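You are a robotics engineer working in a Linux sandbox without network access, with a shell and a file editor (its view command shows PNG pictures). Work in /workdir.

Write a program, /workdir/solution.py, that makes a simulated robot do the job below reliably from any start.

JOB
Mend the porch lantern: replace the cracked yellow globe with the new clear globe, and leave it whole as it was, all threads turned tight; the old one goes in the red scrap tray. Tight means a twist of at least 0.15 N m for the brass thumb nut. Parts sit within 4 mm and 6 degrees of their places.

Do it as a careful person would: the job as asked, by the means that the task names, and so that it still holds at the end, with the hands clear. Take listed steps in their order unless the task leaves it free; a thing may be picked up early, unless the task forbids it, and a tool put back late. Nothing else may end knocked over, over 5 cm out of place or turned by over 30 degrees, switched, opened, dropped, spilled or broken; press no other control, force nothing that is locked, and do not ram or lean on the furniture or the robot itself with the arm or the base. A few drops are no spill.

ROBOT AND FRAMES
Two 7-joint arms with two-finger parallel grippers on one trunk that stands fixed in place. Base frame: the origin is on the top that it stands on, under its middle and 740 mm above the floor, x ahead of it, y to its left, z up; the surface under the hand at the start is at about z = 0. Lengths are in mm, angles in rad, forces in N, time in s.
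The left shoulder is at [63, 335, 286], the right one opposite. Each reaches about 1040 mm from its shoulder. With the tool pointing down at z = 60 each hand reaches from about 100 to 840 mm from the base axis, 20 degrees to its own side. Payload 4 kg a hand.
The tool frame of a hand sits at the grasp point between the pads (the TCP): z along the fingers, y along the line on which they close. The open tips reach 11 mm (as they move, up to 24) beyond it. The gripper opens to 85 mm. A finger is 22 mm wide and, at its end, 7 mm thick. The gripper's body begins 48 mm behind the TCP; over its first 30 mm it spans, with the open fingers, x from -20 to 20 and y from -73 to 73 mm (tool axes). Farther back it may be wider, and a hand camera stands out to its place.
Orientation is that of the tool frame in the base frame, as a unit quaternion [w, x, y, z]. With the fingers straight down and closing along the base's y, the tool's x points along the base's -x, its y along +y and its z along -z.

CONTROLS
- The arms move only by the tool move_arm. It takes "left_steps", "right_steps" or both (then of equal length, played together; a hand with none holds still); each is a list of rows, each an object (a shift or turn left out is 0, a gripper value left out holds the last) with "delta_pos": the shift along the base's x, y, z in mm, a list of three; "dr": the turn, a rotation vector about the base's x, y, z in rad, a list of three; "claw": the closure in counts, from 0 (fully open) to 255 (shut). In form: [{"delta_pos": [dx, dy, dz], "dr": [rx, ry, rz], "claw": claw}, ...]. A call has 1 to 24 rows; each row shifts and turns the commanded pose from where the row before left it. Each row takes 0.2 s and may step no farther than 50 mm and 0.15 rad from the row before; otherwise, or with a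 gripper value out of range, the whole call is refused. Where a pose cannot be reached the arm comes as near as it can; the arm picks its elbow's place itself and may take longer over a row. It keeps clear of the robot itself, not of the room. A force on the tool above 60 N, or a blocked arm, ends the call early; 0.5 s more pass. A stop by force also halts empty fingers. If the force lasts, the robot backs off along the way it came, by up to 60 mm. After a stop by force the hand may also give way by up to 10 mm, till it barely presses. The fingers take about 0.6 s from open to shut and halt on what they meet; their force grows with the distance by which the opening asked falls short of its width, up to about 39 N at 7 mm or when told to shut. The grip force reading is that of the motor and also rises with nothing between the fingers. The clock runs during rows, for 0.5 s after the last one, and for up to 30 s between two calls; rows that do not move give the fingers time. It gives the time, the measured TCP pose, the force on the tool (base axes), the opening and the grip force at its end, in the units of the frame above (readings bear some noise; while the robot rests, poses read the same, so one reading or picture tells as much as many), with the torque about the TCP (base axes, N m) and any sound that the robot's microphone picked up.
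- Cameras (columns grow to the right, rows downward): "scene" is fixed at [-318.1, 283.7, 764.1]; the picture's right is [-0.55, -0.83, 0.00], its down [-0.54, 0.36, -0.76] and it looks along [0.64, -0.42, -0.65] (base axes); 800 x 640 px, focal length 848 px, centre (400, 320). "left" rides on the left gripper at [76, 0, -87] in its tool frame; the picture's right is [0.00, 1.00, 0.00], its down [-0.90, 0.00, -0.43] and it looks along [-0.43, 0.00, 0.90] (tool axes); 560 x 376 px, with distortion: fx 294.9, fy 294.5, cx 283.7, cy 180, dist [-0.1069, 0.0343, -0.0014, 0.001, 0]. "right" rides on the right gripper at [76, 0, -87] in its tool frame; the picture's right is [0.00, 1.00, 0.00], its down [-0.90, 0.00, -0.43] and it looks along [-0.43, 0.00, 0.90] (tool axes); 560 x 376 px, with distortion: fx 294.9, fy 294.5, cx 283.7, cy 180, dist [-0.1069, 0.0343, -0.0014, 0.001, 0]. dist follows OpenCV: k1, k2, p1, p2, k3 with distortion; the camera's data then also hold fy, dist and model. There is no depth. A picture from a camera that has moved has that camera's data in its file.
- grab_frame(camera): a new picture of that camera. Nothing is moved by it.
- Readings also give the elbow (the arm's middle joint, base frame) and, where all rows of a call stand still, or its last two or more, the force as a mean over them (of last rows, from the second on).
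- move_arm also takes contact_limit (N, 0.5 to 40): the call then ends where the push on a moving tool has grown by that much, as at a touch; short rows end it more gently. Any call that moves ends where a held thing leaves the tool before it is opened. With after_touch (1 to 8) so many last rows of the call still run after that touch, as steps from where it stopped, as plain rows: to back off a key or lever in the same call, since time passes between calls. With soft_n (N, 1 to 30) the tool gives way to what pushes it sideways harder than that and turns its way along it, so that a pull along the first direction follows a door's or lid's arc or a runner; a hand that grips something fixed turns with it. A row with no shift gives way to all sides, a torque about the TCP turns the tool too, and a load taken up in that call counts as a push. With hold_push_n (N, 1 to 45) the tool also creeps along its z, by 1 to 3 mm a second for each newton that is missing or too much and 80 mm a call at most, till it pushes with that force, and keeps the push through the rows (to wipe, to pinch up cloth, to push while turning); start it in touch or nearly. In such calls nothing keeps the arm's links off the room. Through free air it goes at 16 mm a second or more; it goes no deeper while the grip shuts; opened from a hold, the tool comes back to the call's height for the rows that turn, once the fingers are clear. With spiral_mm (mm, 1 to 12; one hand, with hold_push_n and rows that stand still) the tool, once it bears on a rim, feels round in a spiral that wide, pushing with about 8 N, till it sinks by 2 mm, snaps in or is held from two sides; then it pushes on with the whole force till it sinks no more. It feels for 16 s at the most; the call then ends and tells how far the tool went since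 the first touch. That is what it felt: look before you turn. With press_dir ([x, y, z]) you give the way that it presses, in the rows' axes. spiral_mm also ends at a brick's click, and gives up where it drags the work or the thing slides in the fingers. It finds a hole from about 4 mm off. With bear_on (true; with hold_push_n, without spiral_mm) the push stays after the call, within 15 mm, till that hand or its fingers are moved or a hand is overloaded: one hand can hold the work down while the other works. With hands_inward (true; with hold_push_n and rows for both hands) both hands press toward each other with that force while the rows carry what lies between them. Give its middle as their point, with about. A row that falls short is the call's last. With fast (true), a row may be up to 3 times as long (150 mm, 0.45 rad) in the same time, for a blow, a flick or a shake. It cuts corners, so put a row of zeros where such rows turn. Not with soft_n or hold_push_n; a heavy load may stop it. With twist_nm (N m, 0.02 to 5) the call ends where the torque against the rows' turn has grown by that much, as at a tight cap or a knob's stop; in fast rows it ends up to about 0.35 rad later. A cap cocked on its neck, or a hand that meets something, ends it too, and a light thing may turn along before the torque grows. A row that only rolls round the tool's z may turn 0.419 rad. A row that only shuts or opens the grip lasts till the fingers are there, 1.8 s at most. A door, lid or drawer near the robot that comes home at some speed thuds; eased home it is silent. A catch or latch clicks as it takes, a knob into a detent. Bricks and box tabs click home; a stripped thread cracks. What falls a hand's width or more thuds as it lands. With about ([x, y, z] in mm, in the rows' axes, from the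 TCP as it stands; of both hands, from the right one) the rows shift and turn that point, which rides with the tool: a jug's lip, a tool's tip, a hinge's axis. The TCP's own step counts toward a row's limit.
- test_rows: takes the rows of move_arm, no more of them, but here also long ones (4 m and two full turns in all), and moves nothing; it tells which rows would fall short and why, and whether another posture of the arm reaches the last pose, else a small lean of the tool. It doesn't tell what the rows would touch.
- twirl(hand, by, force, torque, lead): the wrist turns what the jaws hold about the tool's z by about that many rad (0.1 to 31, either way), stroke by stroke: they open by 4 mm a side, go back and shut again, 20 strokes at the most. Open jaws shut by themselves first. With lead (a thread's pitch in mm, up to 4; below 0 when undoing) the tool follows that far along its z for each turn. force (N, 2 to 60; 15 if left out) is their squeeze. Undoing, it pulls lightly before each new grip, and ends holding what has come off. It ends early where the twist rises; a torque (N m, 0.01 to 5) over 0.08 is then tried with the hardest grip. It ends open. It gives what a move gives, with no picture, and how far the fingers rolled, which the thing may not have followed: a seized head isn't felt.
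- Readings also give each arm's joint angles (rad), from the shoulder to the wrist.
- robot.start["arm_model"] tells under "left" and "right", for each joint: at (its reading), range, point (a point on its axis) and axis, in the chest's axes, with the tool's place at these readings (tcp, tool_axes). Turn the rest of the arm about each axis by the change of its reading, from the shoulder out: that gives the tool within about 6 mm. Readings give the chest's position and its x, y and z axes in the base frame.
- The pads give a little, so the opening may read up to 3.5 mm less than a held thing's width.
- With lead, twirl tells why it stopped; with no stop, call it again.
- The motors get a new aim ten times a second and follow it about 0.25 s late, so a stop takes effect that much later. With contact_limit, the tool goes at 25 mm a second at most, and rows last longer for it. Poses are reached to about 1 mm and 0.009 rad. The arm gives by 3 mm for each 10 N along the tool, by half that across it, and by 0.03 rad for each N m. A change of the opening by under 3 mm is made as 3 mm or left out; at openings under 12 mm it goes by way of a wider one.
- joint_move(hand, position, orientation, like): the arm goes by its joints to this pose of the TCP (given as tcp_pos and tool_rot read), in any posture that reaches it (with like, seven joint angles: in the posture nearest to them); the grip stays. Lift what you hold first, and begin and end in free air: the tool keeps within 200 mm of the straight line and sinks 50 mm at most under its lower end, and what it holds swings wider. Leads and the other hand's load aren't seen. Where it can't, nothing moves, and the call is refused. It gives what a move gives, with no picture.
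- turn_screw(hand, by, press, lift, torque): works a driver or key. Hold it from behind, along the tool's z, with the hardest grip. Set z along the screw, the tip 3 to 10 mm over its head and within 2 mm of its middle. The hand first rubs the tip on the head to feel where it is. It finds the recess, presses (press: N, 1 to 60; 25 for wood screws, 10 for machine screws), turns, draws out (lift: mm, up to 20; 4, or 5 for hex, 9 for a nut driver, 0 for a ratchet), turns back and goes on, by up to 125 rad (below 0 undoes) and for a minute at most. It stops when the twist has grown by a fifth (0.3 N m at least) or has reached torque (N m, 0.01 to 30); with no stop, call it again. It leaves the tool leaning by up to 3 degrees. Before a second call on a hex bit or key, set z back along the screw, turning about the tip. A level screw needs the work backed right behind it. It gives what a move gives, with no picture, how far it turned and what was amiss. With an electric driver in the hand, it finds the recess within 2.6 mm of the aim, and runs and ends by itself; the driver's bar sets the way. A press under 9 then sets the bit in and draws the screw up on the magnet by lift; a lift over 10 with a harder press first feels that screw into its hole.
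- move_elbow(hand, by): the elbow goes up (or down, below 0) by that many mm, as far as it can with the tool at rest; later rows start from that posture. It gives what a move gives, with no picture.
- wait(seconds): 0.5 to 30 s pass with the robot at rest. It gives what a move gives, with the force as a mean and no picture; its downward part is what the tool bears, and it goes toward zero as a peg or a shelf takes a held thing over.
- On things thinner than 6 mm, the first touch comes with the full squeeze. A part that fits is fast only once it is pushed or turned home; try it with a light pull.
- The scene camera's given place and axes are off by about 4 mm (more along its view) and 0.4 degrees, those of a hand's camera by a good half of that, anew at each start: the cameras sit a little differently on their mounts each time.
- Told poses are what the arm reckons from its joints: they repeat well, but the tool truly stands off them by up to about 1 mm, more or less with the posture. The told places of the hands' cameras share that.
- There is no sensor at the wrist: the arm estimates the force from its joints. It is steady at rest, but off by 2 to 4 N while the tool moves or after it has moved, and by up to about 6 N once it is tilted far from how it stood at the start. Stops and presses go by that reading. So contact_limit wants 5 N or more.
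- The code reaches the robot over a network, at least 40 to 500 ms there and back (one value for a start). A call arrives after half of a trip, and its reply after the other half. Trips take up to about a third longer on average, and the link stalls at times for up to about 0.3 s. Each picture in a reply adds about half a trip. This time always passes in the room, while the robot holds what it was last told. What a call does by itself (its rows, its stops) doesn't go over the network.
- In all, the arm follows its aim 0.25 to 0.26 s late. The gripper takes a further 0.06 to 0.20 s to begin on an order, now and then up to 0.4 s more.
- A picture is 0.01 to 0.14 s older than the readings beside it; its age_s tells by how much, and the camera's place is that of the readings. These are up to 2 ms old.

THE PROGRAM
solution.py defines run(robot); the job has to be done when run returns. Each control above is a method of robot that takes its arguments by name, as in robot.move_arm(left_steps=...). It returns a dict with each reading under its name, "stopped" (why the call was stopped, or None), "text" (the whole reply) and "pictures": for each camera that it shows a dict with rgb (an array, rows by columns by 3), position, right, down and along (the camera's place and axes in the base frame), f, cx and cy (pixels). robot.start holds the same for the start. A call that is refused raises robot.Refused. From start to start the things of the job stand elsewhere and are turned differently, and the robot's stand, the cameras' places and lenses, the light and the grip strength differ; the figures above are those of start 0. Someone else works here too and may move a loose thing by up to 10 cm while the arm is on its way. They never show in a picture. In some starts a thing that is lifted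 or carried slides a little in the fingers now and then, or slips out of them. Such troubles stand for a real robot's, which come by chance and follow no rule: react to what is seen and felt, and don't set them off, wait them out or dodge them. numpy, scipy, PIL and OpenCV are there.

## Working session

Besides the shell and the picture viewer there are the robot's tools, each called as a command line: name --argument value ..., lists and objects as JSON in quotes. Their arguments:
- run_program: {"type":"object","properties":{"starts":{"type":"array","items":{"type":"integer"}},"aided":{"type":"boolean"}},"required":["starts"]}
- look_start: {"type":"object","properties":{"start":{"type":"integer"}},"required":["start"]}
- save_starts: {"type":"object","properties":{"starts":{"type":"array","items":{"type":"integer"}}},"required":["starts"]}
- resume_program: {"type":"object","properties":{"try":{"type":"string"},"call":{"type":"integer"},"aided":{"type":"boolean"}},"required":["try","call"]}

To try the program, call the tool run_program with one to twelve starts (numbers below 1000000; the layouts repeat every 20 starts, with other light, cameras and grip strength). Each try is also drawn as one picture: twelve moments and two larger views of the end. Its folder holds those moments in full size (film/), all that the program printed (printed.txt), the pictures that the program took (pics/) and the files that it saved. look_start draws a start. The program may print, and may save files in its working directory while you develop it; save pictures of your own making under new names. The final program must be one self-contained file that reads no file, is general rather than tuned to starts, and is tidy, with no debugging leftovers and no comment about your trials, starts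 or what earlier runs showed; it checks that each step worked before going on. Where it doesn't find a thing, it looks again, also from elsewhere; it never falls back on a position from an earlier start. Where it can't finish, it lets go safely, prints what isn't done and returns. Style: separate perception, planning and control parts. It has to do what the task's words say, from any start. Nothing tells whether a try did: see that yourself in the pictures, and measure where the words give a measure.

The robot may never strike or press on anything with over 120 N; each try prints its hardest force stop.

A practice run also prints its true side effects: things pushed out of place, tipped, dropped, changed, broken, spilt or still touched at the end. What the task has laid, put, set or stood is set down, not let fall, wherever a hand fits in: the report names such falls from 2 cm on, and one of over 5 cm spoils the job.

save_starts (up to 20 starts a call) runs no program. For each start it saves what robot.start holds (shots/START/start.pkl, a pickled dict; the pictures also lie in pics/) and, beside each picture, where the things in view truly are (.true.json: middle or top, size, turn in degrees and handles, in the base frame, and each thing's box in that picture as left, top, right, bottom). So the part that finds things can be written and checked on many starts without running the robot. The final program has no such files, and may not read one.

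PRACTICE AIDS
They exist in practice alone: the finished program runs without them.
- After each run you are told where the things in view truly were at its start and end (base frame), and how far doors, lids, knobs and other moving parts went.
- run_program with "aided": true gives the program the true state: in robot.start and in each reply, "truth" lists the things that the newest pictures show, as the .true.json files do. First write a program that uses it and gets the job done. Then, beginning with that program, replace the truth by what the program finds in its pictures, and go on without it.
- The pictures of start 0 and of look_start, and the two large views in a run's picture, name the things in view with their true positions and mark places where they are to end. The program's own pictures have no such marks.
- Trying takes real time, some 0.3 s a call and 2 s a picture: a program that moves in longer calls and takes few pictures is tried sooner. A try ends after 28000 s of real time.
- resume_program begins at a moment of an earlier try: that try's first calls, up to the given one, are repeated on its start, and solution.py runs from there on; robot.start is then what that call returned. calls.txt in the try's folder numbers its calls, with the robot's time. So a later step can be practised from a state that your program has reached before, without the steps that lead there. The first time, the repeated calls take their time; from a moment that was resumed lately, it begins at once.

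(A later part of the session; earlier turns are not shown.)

run_program --starts '[9,8,12,2]' --aided true

```text
start 9: the program ran to its end; ended at 315 s after 127 calls; force stops 0; side effects: none; picture: runs/021_start9/film.png
truly, at the start (base frame, mm): lantern base middle [174.0, -66.0, 91.0], turned -98.0 degrees; clear globe middle [136.0, -197.0, 38.0], turned -179.0 degrees; lantern hood middle [174.0, -63.0, 161.0], turned -98.0 degrees; brass thumb nut middle [174.0, -63.0, 184.0], turned -98.0 degrees; cracked yellow globe middle [174.0, -63.0, 110.0], turned -98.0 degrees; scrap top [240.0, 105.0, 4.0], turned -90.0 degrees; lantern leaflet middle [491.0, -60.0, 133.0], turned -83.0 degrees
truly, at the end (base frame, mm): lantern base middle [174.0, -66.0, 91.0], turned -98.0 degrees; clear globe middle [318.0, -183.0, 38.0], turned 3.0 degrees; lantern hood middle [174.0, -63.0, 161.0], turned -98.0 degrees; brass thumb nut middle [174.0, -63.0, 184.0], turned -98.0 degrees; cracked yellow globe middle [174.0, -63.0, 110.0], turned -98.0 degrees; scrap top [240.0, 105.0, 4.0], turned -90.0 degrees
fetched 92 0.9
harness the right hand has no room there
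fetched 88 0.47

start 8: the program ran to its end; ended at 340 s after 116 calls; force stops 0; side effects: none; picture: runs/021_start8/film.png
truly, at the start (base frame, mm): lantern base middle [372.0, -41.0, 91.0], turned -122.0 degrees; clear globe middle [181.0, -29.0, 38.0], turned -53.0 degrees; lantern hood middle [374.0, -39.0, 161.0], turned -122.0 degrees; brass thumb nut middle [374.0, -39.0, 184.0], turned -122.0 degrees; cracked yellow globe middle [374.0, -39.0, 110.0], turned -122.0 degrees; scrap top [290.0, 155.0, 4.0], turned -90.0 degrees; red scrap tray middle [290.0, 155.0, 15.0], turned -90.0 degrees; lantern leaflet middle [613.0, -47.0, 133.0], turned -93.0 degrees
truly, at the end (base frame, mm): lantern base middle [372.0, -41.0, 91.0], turned -122.0 degrees; clear globe middle [380.0, -331.0, 38.0], turned 119.0 degrees; lantern hood middle [374.0, -39.0, 161.0], turned -122.0 degrees; brass thumb nut middle [374.0, -39.0, 184.0], turned -122.0 degrees; cracked yellow globe middle [374.0, -39.0, 110.0], turned -122.0 degrees; scrap top [290.0, 155.0, 4.0], turned -90.0 degrees
trouble the left hand was stopped (stopped (left hand): the held thing left the tool; the commanded pose is now the measured one)
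fetched 103 1.38
harness the right hand was stopped (stopped (right hand): the held thing left the tool; the commanded pose is now the measured one)
fetched 89 0.38

start 12: the program ran to its end; ended at 314 s after 118 calls; force stops 0; side effects: none; picture: runs/021_start12/film.png
truly, at the start (base frame, mm): lantern base middle [328.0, -169.0, 91.0], turned -85.0 degrees; clear globe middle [158.0, -1.0, 38.0], turned 47.0 degrees; lantern hood middle [328.0, -166.0, 161.0], turned -85.0 degrees; brass thumb nut middle [328.0, -166.0, 184.0], turned -85.0 degrees; cracked yellow globe middle [328.0, -166.0, 110.0], turned -85.0 degrees; scrap top [290.0, 105.0, 4.0], turned -90.0 degrees; lantern leaflet middle [595.0, -64.0, 133.0], turned -97.0 degrees; red scrap tray middle [290.0, 105.0, 15.0], turned -90.0 degrees
truly, at the end (base frame, mm): lantern base middle [328.0, -169.0, 91.0], turned -85.0 degrees; clear globe middle [341.0, -370.0, 38.0], turned 102.0 degrees; lantern hood middle [328.0, -166.0, 161.0], turned -85.0 degrees; brass thumb nut middle [328.0, -166.0, 184.0], turned -85.0 degrees; cracked yellow globe middle [328.0, -166.0, 110.0], turned -85.0 degrees; scrap top [290.0, 105.0, 4.0], turned -90.0 degrees
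fetched 89 0.55
fetched 93 0.81

start 2: the program ran to its end; ended at 485 s after 159 calls; force stops 0; side effects: none; picture: runs/021_start2/film.png
truly, at the start (base frame, mm): lantern base middle [259.0, -42.0, 91.0], turned -116.0 degrees; clear globe middle [193.0, -197.0, 38.0], turned 62.0 degrees; lantern hood middle [260.0, -39.0, 161.0], turned -116.0 degrees; brass thumb nut middle [260.0, -39.0, 184.0], turned -116.0 degrees; cracked yellow globe middle [260.0, -39.0, 110.0], turned -116.0 degrees; scrap top [290.0, 155.0, 4.0], turned -90.0 degrees; lantern leaflet middle [592.0, 4.0, 133.0], turned -88.0 degrees; red scrap tray middle [290.0, 155.0, 15.0], turned -90.0 degrees
truly, at the end (base frame, mm): 
trouble the left hand was stopped (stopped (left hand): the held thing left the tool; the commanded pose is now the measured one)
trouble the right hand was stopped (stopped (right hand): the held thing left the tool; the commanded pose is now the measured one)
trouble the clear globe has left the fingers
fetched 95 0.67
fetched 105 0.89
```

```bash
cd /workdir && wc -l src/*.py && cat src/00_head.py src/10_shapes.py src/40_plan.py && cat dev/x6.py
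```

```text
   58 src/00_head.py
  153 src/10_shapes.py
  223 src/20_view.py
   95 src/30_find.py
  179 src/35_world.py
  214 src/40_plan.py
  240 src/50_arm.py
  527 src/60_job.py
 1689 total
"""Mend the porch lantern.

The lantern is a stack on a central rod: globe, reflector, hood and thumb nut. The program takes
the stack apart, sets the cracked globe in the scrap tray, builds the stack up again round the
clear globe and turns the nut tight. Lengths are in mm, angles in rad, all in the base frame.
"""
import contextlib
import functools
import itertools
import math
from dataclasses import dataclass, field

import cv2
import numpy as np
from scipy.spatial.transform import Rotation

UP = np.array([0.0, 0.0, 1.0])
QUARTER = math.pi / 2


def turn(vector):
    """The rotation matrix of a rotation vector."""
    return Rotation.from_rotvec(vector).as_matrix()


def unit(vector):
    return vector / np.linalg.norm(vector, axis=-1, keepdims=True)


def wrap(angle):
    return (angle + math.pi) % math.tau - math.pi


class Trouble(Exception):
    """A step did not work."""


class OutOfReach(Trouble):
    """An arm does not get to a pose."""


class Missing(Trouble):
    """A thing is not seen from anywhere."""


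class Refusal(Trouble):
    """The robot refused a call."""


def pointing(heading, lean=0.0):
    """The tool's axes with the camera standing out toward the heading and the pads upright.

    With no lean the fingers point down; a lean swings them toward the heading.
    """
    c, s = math.cos(heading), math.sin(heading)
    return turn([lean * s, -lean * c, 0]) @ np.array([[c, s, 0.0], [s, -c, 0.0], [0.0, 0.0, -1.0]])


# ======================================================================================
# The things
# ======================================================================================

@dataclass(eq=False)
class Shape:
    """A thing that is round, or rounded, about its axis. Pairs are (radius, height over its foot)."""
    name: str
    colour: str
    profile: list           # the outer wall, from the foot up
    contour: list           # rings whose hull is a clear outline in a picture
    creases: list           # rings that show as edges inside the outline
    paint: list             # rings on which the colour shows
    rests: tuple = (0,)     # the ways it can rest, in quarter turns from upright
    rights_from: float = 0  # the tilt from which it drops back to upright
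    hollow: bool = False
    stretch: float = 1.0    # length over width
    squareness: float = 2   # the exponent of its rings, 2 for circles

    @property
    def radius(self):
        return max(r for r, _ in self.profile)

    @property
    def height(self):
        return self.profile[-1][1]

    def radial(self, x, y):
        """The radius of the ring through (x, y)."""
        n = self.squareness
        return (np.abs(x / self.stretch) ** n + np.abs(y) ** n) ** (1 / n)


NUT_WALL = [(13, 0.5), (13, 14.5), (11.2, 17.5), (6.8, 20.8), (2, 22)]
GLOBE_WALL = [(28, 0), (28, 75)]
TRAY_WALL = [(58, 0), (60, 30)]
NUT = Shape("brass thumb nut", "brass", NUT_WALL, NUT_WALL, [(13, 0.5), (3, 0)],
            [(8, 0), (13, 8), (11, 18), (6, 21.4)], (0, 1, 2), 0.55)
HOOD = Shape("hood", "green", [(50, 0), (50, 2), (22, 12), (22, 23), (20.3, 25)],
             [(50, 0), (50, 2)], [(20.3, 25), (3.5, 25)], [(44, 4.2), (32, 8.5), (17, 25)],
             rights_from=1.1)
REFLECTOR = Shape("reflector", "white",
                  [(23.5, 0), (23.5, 6), (29.3, 6.01), (29.3, 8.5), (13, 8.51), (13, 20)],
                  [(29.3, 6), (29.3, 8.5)], [(5.5, 20), (5.5, 0)],
                  [(16, 0), (25, 8.6), (19, 8.6), (9.5, 20)], (0, 2), 1.3)
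OLD_GLOBE = Shape("cracked globe", "yellow", GLOBE_WALL, GLOBE_WALL, [(28, 75), (25, 75)],
                  [(28, 30), (28, 55), (24.9, 30), (24.9, 55)], (0, 1), 0.25, hollow=True)
NEW_GLOBE = Shape("clear globe", "pale", GLOBE_WALL, GLOBE_WALL, [(28, 75), (25, 75)],
                  [(28, 45), (28, 60), (26.5, 75)], (0, 1), 0.25, hollow=True)
BASE = Shape("lantern", "green",
             [(58, 0), (58, 40), (52, 51), (35, 60), (36, 72), (36, 80), (9, 80.01), (9, 130),
              (5, 133), (5, 169), (3, 169.01), (3, 182)],
             [(58, 2), (58, 40), (52, 51)], [(36, 80)], [(51, 51.6), (44, 55.4)])
TRAY = Shape("scrap tray", "red", TRAY_WALL, TRAY_WALL, [(60, 30)], [(22, 4), (44, 4), (58, 30)],
             hollow=True, stretch=1.25, squareness=12)

# How high each part's foot stands in the whole lantern.
SEAT = {OLD_GLOBE: 72.0, NEW_GLOBE: 72.0, REFLECTOR: 141.0, HOOD: 148.0, NUT: 173.0}
THREAD_START = 179.0        # the height of the nut's foot where its thread begins to take
THREAD_PITCH = 1.0
TRAY_FLOOR = 4.0
TABLE_MIDDLE, TABLE_REACH = (200, 0), 600       # the square in which things are looked for


@dataclass
class Body:
    """A shape at a place: the middle of its foot and its own axes."""
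    shape: Shape
    foot: np.ndarray
    axes: np.ndarray = field(default_factory=lambda: np.eye(3))

    @property
    def axis(self):
        return self.axes[:, 2]

    @property
    def middle(self):
        return self.foot + self.axis * self.shape.height / 2

    @property
    def quarters(self):
        """How it rests: 0 upright, 1 on its side, 2 upside down."""
        return round(1 - self.axis[2])

    @property
    def askew(self):
        """By how much it is tilted, if it is about upright but not quite."""
        tilt = math.acos(min(self.axis[2], 1))
        return tilt if tilt > 0.17 and not self.quarters else 0.0

    @property
    def yaw(self):
        """The way in which its axis points when it is tilted or lies on its side."""
        return math.atan2(self.axis[1], self.axis[0])

    @property
    def bottom(self):
        return min(self.ring(r, z, 24)[0][:, 2].min() for r, z in self.shape.profile)

    def ring(self, radius, height, count=72):
        """Points and tangents of a ring round the axis."""
        angle = np.linspace(0, math.tau, count, endpoint=False)
        x, y = np.cos(angle), np.sin(angle)
        spokes = (np.column_stack([x, y]) / self.shape.radial(x, y)[:, None]) @ self.axes[:, :2].T
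        tangents = unit(np.roll(spokes, -1, axis=0) - np.roll(spokes, 1, axis=0))
        return self.foot + height * self.axis + radius * spokes, tangents

    def contains(self, points):
        x, y, z = np.moveaxis((points - self.foot) @ self.axes, -1, 0)
        radial = self.shape.radial(x, y)
        radii, heights = np.transpose(self.shape.profile)
        wall = np.interp(z, heights, radii, left=0, right=0)
        inside = (radial < wall - 0.6) & (z > 0.3) & (z < self.shape.height - 0.3)
        return inside & (radial > wall - 3) if self.shape.hollow else inside

    def gap(self, points):
        """About how far the points are from the cylinder round the body."""
        x, y, z = np.moveaxis((points - self.foot) @ self.axes, -1, 0)
        return np.maximum(self.shape.radial(x, y) - self.shape.radius,
                          np.abs(z - self.shape.height / 2) - self.shape.height / 2)

    def blocks(self, points):
        """Which points lie in the room that the body takes up; the tray is open."""
        x, y, z = np.moveaxis((points - self.foot) @ self.axes, -1, 0)
        radii, heights = np.transpose(self.shape.profile)
        wall = np.interp(z, heights, np.maximum.accumulate(radii[::-1])[::-1], left=0, right=0)
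        depth = wall - self.shape.radial(x, y)
        return (depth > 0) & (depth < (8 if self.shape is TRAY else math.inf))

    def moved(self, move, pivot):
        """The body after a move: a shift and a rotation vector about the pivot."""
        spin = turn(move[3:])
        return Body(self.shape, pivot + move[:3] + spin @ (self.foot - pivot), spin @ self.axes)

    def shifted(self, shift):
        return Body(self.shape, self.foot + shift, self.axes)


def standing(shape, xy, height=0.0):
    return Body(shape, np.array([xy[0], xy[1], height], float))


def resting(shape, point, quarters, yaw=0.0):
    """A shape that rests on this point, tipped by so many quarter turns toward the yaw."""
    body = Body(shape, np.zeros(3), turn(yaw * UP) @ turn([0, quarters * QUARTER, 0]))
    return body.shifted(point - [*body.middle[:2], body.bottom])


def stack(xy, parts):
    """The lantern's base at xy with these parts on it."""
    return [standing(BASE, xy)] + [standing(part, xy, SEAT[part]) for part in parts]


# ======================================================================================
# Planning
# ======================================================================================

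@dataclass(frozen=True)
class Grip:
    tips: float             # the fingertips' height over the part's lowest point
    width: float
    squeeze: float = 0.0    # the opening asked
    lean: float = 0.0       # the tool's best lean
    slack: float = 3.0      # how far the opening may be off while the part is held

    @property
    def height(self):
        """The TCP's height over the part's lowest point."""
        return self.tips + tip_reach(self.width)

    @property
    def opening(self):
        return self.width + 20


GRIPS = {NUT: Grip(4, 26), HOOD: Grip(13, 44), REFLECTOR: Grip(9.5, 26),
         OLD_GLOBE: Grip(50, 56, 51.5), NEW_GLOBE: Grip(50, 56, 51.5)}
# A fallen part is taken with the hand leaning back, and righted by leaning it forward.
FALLEN_GRIPS = {NUT: Grip(2.5, 26, lean=-0.5, slack=7), REFLECTOR: Grip(3, 58.5, lean=-0.7),
                OLD_GLOBE: Grip(14, 56, 51.5, -0.5), NEW_GLOBE: Grip(14, 56, 51.5, -0.5)}
LEANS = (-0.7, -0.5, -0.25, 0.0, 0.25, 0.5)
ASLANT = 0.35               # from this lean on, the camera does not see what is set down
MOST_LEAN = 1.2             # beyond it the wrist would meet the table
CLEAR_HEIGHT = 285.0        # nothing on the table stands as high
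TRAVEL_HEIGHT = 355.0       # the TCP's height at which whatever is held passes over that
OVER_ROD = 200.0            # the height at which a part clears the lantern
LANTERN_HOVER = 250.0       # the TCP's height for a close look at the lantern


@dataclass
class Stance:
    """A pose of the tool for work at some place."""
    tcp: np.ndarray
    heading: float
    lean: float = 0.0
    cost: float = 0.0

    @property
    def axes(self):
        return pointing(self.heading, self.lean)


def hand_points(opening, lean):
    """Points on the hand in the tool's axes, in three shells: its skin and two margins.

    The margins are wider round a wrist that leans out over the table.
    """
    finger = opening / 2 + 11
    skin = [(x * depth, side * y, z) for side in (-1, 1) for x in (-1, 1)
            for depth, y, z in ((10, finger, 18), (10, finger + 6, -5), (14, 70, -30), (20, 73, -50),
                                (20, 73, -75))]
    skin += [(x, side * y, 18) for side in (-1, 1)
             for x, y in ((-10, opening / 2), (0, finger - 5), (10, opening / 2))]
    skin += [(48 * math.cos(a), 48 * math.sin(a), z) for a in np.arange(8) * math.tau / 8
             for z in (-95, -150, -200, -250, -300, -350)]
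    skin += [(x, y, z) for x, z in ((70, -62), (100, -75), (100, -115)) for y in (-25, 0, 25)]
    skin = np.array(skin)
    outward = unit(skin * [1, 1, 0]) * (1 + abs(math.sin(lean)) * np.abs(skin[:, 2:]) / 130)
    return np.array([skin + margin * outward for margin in (3, 15, 32)])


def crowding(world, stance, opening, target):
    """How near the hand would come to things other than the target; infinite if it would touch."""
    points = stance.tcp + hand_points(opening, stance.lean) @ stance.axes.T
    known = np.zeros(points.shape[:2], bool)
    for body in world.bodies([*world.group(target), target]):
        known |= body.blocks(points)
    if known[0].any():
        return math.inf
    # Room that no camera has seen is most likely taken where it stands on more such room.
    columns = points.reshape(-1, 1, 3) * [1, 1, 0] + np.outer(np.linspace(15, 255, 7), UP)
    towering = world.room.unseen(columns).mean(axis=1).reshape(known.shape) ** 4
    counts = np.linalg.norm((points - stance.tcp)[..., :2], axis=-1) > 62
    counts &= points[..., 2] < CLEAR_HEIGHT
    doubtful = (world.room.unseen(points) & counts) + 3.0 * known
    return float(doubtful.sum(axis=1) @ [1.0, 0.3, 0.1] + (towering * counts).sum(axis=1) @ [3, 2.5, 1])


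def ranked(world, arm, stances, opening, target, roll):
    """The stances that the arm can take, those first that have room and are near the wrist's roll."""
    fit_ones = [s for s in stances if all(arm.posture(s.tcp + lift * UP, s.axes) for lift in (0, 90))]
    for stance in fit_ones:
        stance.cost += crowding(world, stance, opening, target)
        stance.cost += 0.7 * abs(wrap(stance.heading - arm.bearing(stance.tcp)) - roll)
        wrist = stance.tcp - arm.wrist * stance.axes[:, 2]
        stance.cost += max(0, arm.shoulder[0] + 30 - wrist[0]) / 10
        stance.cost += max(0, 12 - arm.leeway(stance.tcp, stance.axes))
        stance.cost += 20 * sum(math.dist(stance.tcp, tcp) < 25 for tcp, heading in world.bumps
                                if abs(math.sin(stance.heading - heading)) < 0.4)
    return sorted((s for s in fit_ones if s.cost < 55), key=lambda s: s.cost)


def headings_at(arm, point):
    return arm.bearing(point) + np.arange(-11, 12) * 0.25


def grip_for(body):
    return (FALLEN_GRIPS if body.quarters else GRIPS)[body.shape]


def grasp(body, heading, lean, cost=0.0):
    """The stance that brings the pads to the body's sides."""
    grip = grip_for(body)
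    if body.askew:
        return Stance(body.foot + grip.height * body.axis, heading, lean, cost)
    tips = np.array([*body.middle[:2], body.bottom + grip.tips + 11 * abs(math.sin(lean))])
    tips += 1.5 * pointing(heading)[:, 0] * (body.quarters > 0)
    tcp = tips - tip_reach(grip.width) * pointing(heading, lean)[:, 2]
    return Stance(tcp, heading, lean, cost + (25 if body.quarters else 60) * abs(lean - grip.lean))


def grasps(world, arm, part, roll):
    """The stances for taking a part, the best first.

    One that is not upright is taken along its axis; the nut also across, to move it elsewhere.
    """
    body = world.body(part)
    choices = [(heading, 0) for heading in headings_at(arm, body.middle)]
    if body.quarters == 1 and part.hollow:
        choices = [(body.yaw, 0), (body.yaw + math.pi, 0)]
    elif body.quarters == 1:
        choices = [(body.yaw + k * 0.2, abs(k) if abs(k) < 2 else 22) for k in range(-15, 16)]
    stances = [grasp(body, heading, lean, cost) for heading, cost in choices
               for lean in ([0.0] if part in world.mounted else LEANS)]
    if body.askew:
        stances = [grasp(body, body.yaw, -body.askew), grasp(body, body.yaw + math.pi, body.askew)]
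    return ranked(world, arm, stances, grip_for(body).opening, part, roll)


def placings(world, arm, hold, point, target, lean=None):
    """The stances for resting the held part on a point, the best first."""
    lean = hold.lean if lean is None else lean
    stances = [Stance(hold.tool_pose(point, heading, lean)[0], heading, lean)
               for heading in headings_at(arm, point)]
    return ranked(world, arm, stances, hold.grip.opening, target, arm.roll)


def nearest_upright(hold):
    """The lean that sets the held part down as near to upright as the wrist allows, and its rest."""
    for quarters in hold.shape.rests:
        lean = hold.lean - quarters * QUARTER
        if lean < MOST_LEAN + hold.shape.rights_from:
            return min(lean, MOST_LEAN), quarters
    raise Trouble(f"the {hold.shape.name} cannot be set down as it is held")


def strain(arm, tcp):
    """How awkward it is for the arm to work at this point with the fingers down."""
    if not all(arm.posture(tcp + lift * UP, pointing(arm.bearing(tcp))) for lift in (0, 90)):
        return 1000.0
    out = math.dist(tcp[:2], arm.shoulder[:2])
    return abs(out - 400) + 6 * max(0, 290 - out)


def overhead(arm, point, heading, lean):
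    """The pose for travel over a point; leaning less, or drawn aside, where the arm needs that."""
    tcp = np.array([*point[:2], TRAVEL_HEIGHT])
    outward = pointing(arm.bearing(point))[:, 0]
    choices = [(tcp + distance * outward, pointing(heading, share * lean))
               for distance in sorted(range(-300, 200, 10), key=abs) for share in (1, 0.7, 0.4, 0)]
    return next((pose for pose in choices if arm.posture(*pose)), choices[0])


def free_spots(world, arm, near):
    """Bare places on the table, each with a cost that is low near this point and handy to the arm."""
    marks = np.arange(-480, 481, 20.0)
    spots = np.array([(near[0] + x, near[1] + y, 0.0) for x in marks for y in marks])

    def free_share(rings, witnesses):
        points = np.vstack([standing(HOOD, (0, 0)).ring(r, z, 24)[0] for r, z in rings])
        return (world.room.witnesses(spots[:, None] + points) > witnesses - 0.5).mean(axis=1)

    def distance(xy):
        return np.linalg.norm(spots[:, :2] - xy[:2], axis=1)

    disc, chimney = [(r, 0) for r in (15, 40, 65, 90)], [(100, z) for z in (80, 160, 240)]
    bare = (free_share(disc, 1) + free_share(disc, 2)) / 2
    cost = distance(near) + 3000 * (1 - bare) + 1000 * (1 - free_share(chimney, 1))
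    usable = (bare > 0.8) & (spots[:, 0] > arm.shoulder[0]) & (distance(arm.shoulder) > 280)
    usable &= distance(arm.rest_place * [1, -1, 0]) > 260
    for body in world.bodies():
        usable &= body.gap(spots + UP) > (125 if body.shape.height > 40 else 85)
    for fixture in world.fixtures:
        usable &= distance(fixture) > 180
    cost[usable] += [strain(arm, spot + 20 * UP) / 2 for spot in spots[usable]]
    # The floor may look like the table, so keep to the part that is known to carry things.
    carried = np.vstack([world.fixtures, *(body.foot[:2] for body in world.bodies())])
    beyond = spots[:, :2] - np.clip(spots[:, :2], carried.min(axis=0), carried.max(axis=0))
    cost += np.abs(beyond) @ [8.0, 1.5]
    while usable.any():
        best = np.argmin(np.where(usable, cost, math.inf))
        usable &= distance(spots[best]) > 70
        yield spots[best], cost[best] / 80


def parkings(world, arm, hold):
    """Free spots for the held part, each with its stances, the best first."""
    lean, _ = nearest_upright(hold)
    by_lantern = world.knows(BASE) and abs(lean) < ASLANT
    near = world.body(BASE).foot if by_lantern else arm.shoulder + [340, 0, 0]
    choices = []
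    for spot, cost in itertools.islice(free_spots(world, arm, near), 30):
        if stances := placings(world, arm, hold, spot, hold.shape, lean):
            choices.append((cost + stances[0].cost, spot, stances))
    return [(spot, stances) for _, spot, stances in sorted(choices, key=lambda choice: choice[0])]


def run(robot):
    j=Job(robot); rng=np.random.default_rng(int(abs(robot.start['left_tcp_pos'][0])*10)); w=j.world
    try:
        j.survey()
        for side in (-1,1):
            A=j.arms[0 if side<0 else 1]; keep=globals()['LEANS']
            for _ in range(50):
                az=rng.uniform(0.3,1.7); d=rng.uniform(84,110); spot=np.array([60+d*math.cos(az),side*(330-d*math.sin(az)),0])
                if min(b.gap(spot+UP) for b in w.bodies([NEW_GLOBE]))>90: break
            else: continue
            LOG('TARGET',_v(spot),'d%.0f az%.2f'%(d,az))
            try:
                j.use(A); globals()['LEANS']=(-0.5,)
                try: j.pick(NEW_GLOBE)
                finally: globals()['LEANS']=keep
                j.go_over(placings(w,A,j.hold,spot,NEW_GLOBE)); j.set_down(spot)
            except Trouble as t:
                print('harness',t); j.recover(NEW_GLOBE)
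            j.rest(); w.remove(NEW_GLOBE); LOG('PLACED')
            for a in j.arms: a.calibrated=True
            for _ in range(4):
                try:
                    j.find(NEW_GLOBE); j.use(j.handiest_arm(NEW_GLOBE,None)); j.pick(NEW_GLOBE); j.park(); LOG('FETCHED'); print('fetched',round(d),round(az,2)); break
                except Trouble as t:
                    print('trouble',t); j.shunned=j.arm; j.recover(NEW_GLOBE)
            j.shunned=None
    except Exception: LOG(_tb.format_exc()); _print(_tb.format_exc()[-600:])
    j.stand_down()
GRIPS[NEW_GLOBE]=Grip(36,56,0); FALLEN_GRIPS[NEW_GLOBE]=Grip(14,56,0,-0.5)
```

```bash
cd /workdir && cat src/50_arm.py
```

```text
# ======================================================================================
# Control
# ======================================================================================

class Link:
    """The robot with its newest readings."""

    def __init__(self, robot):
        self.robot = robot
        self.readings = robot.start

    def call(self, control, **arguments):
        try:
            reply = getattr(self.robot, control)(**arguments)
        except self.robot.Refused as refusal:
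            raise Refusal(f"{control} was refused: {refusal}") from refusal
        if "left_tcp_pos" in reply:
            self.readings = reply
        return reply


class Arm:
    """One arm with its gripper and camera."""

    STICTION = np.array([0.8, 0.8, 0.3])    # how far the tool may stick off its aim
    GIVE = 0.35                             # mm for each newton along the tool
    COLUMN = 80.0                           # how far the robot keeps a hand from a shoulder's axis
    # The hand as balls in the tool's axes, each with its radius: fingers, knuckles, camera, wrist.
    BALLS = np.array([(0, -45, 0, 0), (0, 45, 0, 0), (0, -58, -60, 18), (0, 58, -60, 18),
                      (70, 0, -80, 18), (0, 0, -95, 48), (0, 0, -300, 48)], float)

    def __init__(self, link, hand, model):
        self.link, self.hand = link, hand
        points = np.array(model["point"])
        self.shoulder = np.array([*points[0, :2], link.readings["chest position"][2]])
        self.upper_arm = np.linalg.norm(points[3] - points[1])
        self.forearm = np.linalg.norm(points[5] - points[3])
        self.wrist = np.linalg.norm(model["tcp"] - points[5])
        self.limits = np.array(model["range"]) + [0.07, -0.07]
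        self.sense = -round(model["axis"][0][2])    # the arms are mirror images
        self.rest_place = self.shoulder + [220, math.copysign(140, self.shoulder[1]), 190]
        self.camera_offset, self.calibrated = np.zeros(3), False
        self.aim, self.aim_axes = self.tcp, self.axes

    def reading(self, name):
        return np.array(self.link.readings[f"{self.hand}_{name}"], float)

    @property
    def tcp(self):
        return self.reading("tcp_pos")

    @property
    def axes(self):
        return Rotation.from_quat(np.roll(self.reading("tool_rot"), -1)).as_matrix()

    @property
    def opening(self):
        return float(self.reading("opening"))

    @property
    def heading(self):
        return math.atan2(self.aim_axes[0, 1], -self.aim_axes[1, 1])

    @property
    def lean(self):
        return math.asin(np.clip(self.aim_axes[2, 0], -1, 1))

    @property
    def roll(self):
        """The heading, counted from the bearing."""
        return wrap(self.heading - self.bearing(self.aim))

    def bearing(self, point):
        return math.atan2(point[1] - self.shoulder[1], point[0] - self.shoulder[0])

    def leeway(self, tcp, axes):
        """How much room the hand has left beside the upright first links of both arms."""
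        centres = (tcp + self.BALLS[:, :3] @ axes.T)[:, :2]
        gaps = [np.linalg.norm(centres - self.shoulder[:2] * [1, side], axis=1) for side in (1, -1)]
        return float(np.min(gaps - self.BALLS[:, 3])) - self.COLUMN

    def on_way_to(self, goal, share):
        """A point on the arc round the shoulder along which the TCP would go to the goal."""
        ends = [(self.bearing(p), math.dist(p[:2], self.shoulder[:2]), p[2]) for p in (self.aim, goal)]
        bearing, out, height = np.array([1 - share, share]) @ ends
        return np.array([*self.shoulder[:2] + out * pointing(bearing)[:2, 0], height])

    def posture(self, tcp, axes):
        """The joint angles with the elbow straight up, or None."""
        wrist = tcp - self.wrist * axes[:, 2]
        out, rise = math.dist(wrist[:2], self.shoulder[:2]), wrist[2] - self.shoulder[2]
        a, b = self.upper_arm, self.forearm
        cosine = (out * out + rise * rise - a * a - b * b) / (2 * a * b)
        if out < 200 or not -1 < cosine < math.cos(0.35) or self.leeway(tcp, axes) < 0:
            return None
        bearing, elbow = self.bearing(wrist), math.acos(cosine)
        shoulder = math.atan2(out, rise) - math.atan2(b * math.sin(elbow), a + b * cosine)
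        hand = turn([0, -shoulder - elbow, 0]) @ turn(-bearing * UP) @ axes
        twist = wrap(2 * math.atan2(hand[1, 2], hand[0, 2])) / 2
        hand = turn(-twist * UP) @ hand
        bend, roll = math.atan2(hand[0, 2], hand[2, 2]), math.atan2(-hand[1, 0], -hand[1, 1])
        angles = [-self.sense * bearing, shoulder, 0, elbow, self.sense * twist, bend, self.sense * roll]
        return angles if ((self.limits[:, 0] < angles) & (angles < self.limits[:, 1])).all() else None

    def look(self):
        picture = self.link.call("grab_frame", camera=self.hand)["pictures"][self.hand]
        return View(picture, self.camera_offset, [Fingers(self.tcp, self.axes, self.opening)])

    def holds(self, grip):
        """Whether the fingers press on something as wide as the part; the pads give by a millimetre."""
        return abs(self.opening + 1 - grip.width) < grip.slack and self.reading("finger_force") > 5

    def play(self, rows, **options):
        """Play rows and keep track of the commanded pose. Tells whether they were stopped."""
        for first in range(0, len(rows), 24):
            part = rows[first:first + 24]
            reply = self.link.call("move_arm", **{f"{self.hand}_steps": part}, **options)
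            for row in part:
                self.aim = self.aim + row.get("delta_pos", 0)
                self.aim_axes = turn(row.get("dr", [0, 0, 0])) @ self.aim_axes
            self.aim = np.clip(self.aim, self.tcp - self.STICTION, self.tcp + self.STICTION)
            lag = Rotation.from_matrix(self.axes @ self.aim_axes.T).as_rotvec()
            if np.linalg.norm(lag) > 0.03:
                self.aim_axes = turn(lag * UP if math.hypot(*lag[:2]) < 0.03 else lag) @ self.aim_axes
            if reply["stopped"]:
                return True
        self.aim[2] -= self.GIVE * options.get("hold_push_n", 0)
        return False

    def rows_to(self, tcp, axes=None, stride=45.0):
        shift = np.asarray(tcp, float) - self.aim
        spin = np.zeros(3) if axes is None else Rotation.from_matrix(axes @ self.aim_axes.T).as_rotvec()
        count = max(1, math.ceil(np.linalg.norm(shift) / stride), math.ceil(np.linalg.norm(spin) / 0.14))
        return [{"delta_pos": (shift / count).tolist(), "dr": (spin / count).tolist()}] * count

    def rows_round(self, angle, stride=0.41):
        """Rows that roll the tool, counterclockwise as seen from behind it."""
        count = max(1, math.ceil(abs(angle) / stride))
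        return [{"dr": (-self.aim_axes[:, 2] * angle / count).tolist()}] * count

    @staticmethod
    def claw(opening):
        return {"claw": int(np.clip(round((85.2 - opening) / 0.334), 0, 255))}

    def set_opening(self, opening):
        self.play([self.claw(opening)])

    def can_reach(self, tcp, axes):
        """Whether the straight way there is clear of the robot itself."""
        reply = self.link.call("test_rows", **{f"{self.hand}_steps": self.rows_to(tcp, axes, 100)})
        return "would fall short" not in reply["text"]

    def move(self, tcp, axes=None, stride=45.0, opening=None):
        """Go straight there through free air."""
        claw = {} if opening is None else self.claw(opening)
        for _ in range(2):
            if self.play([{**row, **claw} for row in self.rows_to(tcp, axes, stride)]):
                raise Trouble(f"the {self.hand} hand was stopped ({self.link.readings['stopped']})")
            if math.dist(self.tcp, tcp) < 3:
                return
        raise OutOfReach(f"the {self.hand} hand did not get to {np.round(tcp)}")

    def rise(self, height, stride=45.0):
        if self.tcp[2] < height - 2:
            self.move(np.array([*self.aim[:2], height]), stride=stride)

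    def climb(self):
        """Go up to the height for travel; where the way up is barred, toward the table's middle."""
        if self.tcp[2] > TRAVEL_HEIGHT - 10:
            return
        inward = unit(np.array([330, self.shoulder[1] / 2, self.aim[2]]) - self.aim)
        choices = [overhead(self, self.aim + step * inward, self.heading, self.lean)
                   for step in (0, 50, 120)]
        self.move(*next((pose for pose in choices if self.can_reach(*pose)), choices[0]))

    def centre(self, xy, tolerance=0.45):
        """Take out the sideways error that friction in the joints leaves."""
        for _ in range(3):
            miss = np.append(xy - self.tcp[:2], 0)
            if np.linalg.norm(miss) < tolerance:
                break
            self.play([{"delta_pos": (miss * (0.55 if np.linalg.norm(miss) < 1.5 else 0.8)).tolist()}])

    def lower(self, height):
        """Go down till the height is reached or the tool touches. Tells whether it touched."""
        return self.play(self.rows_to([*self.aim[:2], height], stride=10), contact_limit=6.0)

    def feel_for_hole(self):
        self.play([{"delta_pos": [0, 0, 0]}] * 2, hold_push_n=8.0, spiral_mm=3.5, press_dir=[0, 0, -1])

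    def screw(self, angle, push, torque=None, stride=0.41):
        """Turn what the fingers hold while pressing on it. Tells how far it went and if it stopped."""
        before = self.heading
        options = {"twist_nm": torque} if torque else {}
        stopped = self.play(self.rows_round(angle, stride), hold_push_n=push, **options)
        turned = angle / 2 + wrap(self.heading - before - angle / 2)
        return abs(turned), stopped

    def jump(self, tcp, axes):
        """Go there by the joints, into the posture with the elbow up."""
        like = self.posture(tcp, axes)
        if like is None:
            raise OutOfReach(f"the {self.hand} hand cannot reach {np.round(tcp)}")
        orientation = np.roll(Rotation.from_matrix(axes).as_quat(), 1).tolist()
        for share in (0, 1 / 3, 1 / 2, 1):
            try:
                reply = self.link.call("joint_move", hand=self.hand, position=[float(v) for v in tcp],
                                       orientation=orientation, like=[float(v) for v in like])
                break
            except Refusal:
                self.ease_toward(tcp, axes, share)
        else:
            return
        self.aim, self.aim_axes = np.array(tcp, float), axes
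        if reply["stopped"] or math.dist(self.tcp, tcp) > 7:
            self.aim, self.aim_axes = self.tcp, self.axes
            raise Trouble(f"the {self.hand} hand was stopped ({reply['stopped']})")

    def ease_toward(self, tcp, axes, share):
        """Where the joints find no way: raise the elbow and go a share of the way by rows."""
        with contextlib.suppress(Refusal):
            self.link.call("move_elbow", hand=self.hand, by=300)
        point = self.on_way_to(tcp, share)
        goal_roll = wrap(math.atan2(axes[0, 1], -axes[1, 1]) - self.bearing(tcp))
        ends = [(self.roll, self.lean), (goal_roll, math.asin(axes[2, 0]))]
        roll, lean = np.array([1 - share, share]) @ ends
        self.move(point, pointing(self.bearing(point) + roll, lean))

    def rest(self):
        """Go out of the way, with the camera looking over the table."""
        if math.dist(self.tcp, self.rest_place) > 10:
            self.jump(self.rest_place, pointing(math.copysign(1.25, self.shoulder[1])))

    def make_way(self):
        """Hold the hand high up, so that the other one can work below it."""
        aloft = self.shoulder + [510, math.copysign(110, self.shoulder[1]), 500]
        if math.dist(self.tcp, aloft) > 10:
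            self.jump(aloft, pointing(self.bearing(aloft), 1.4))
```

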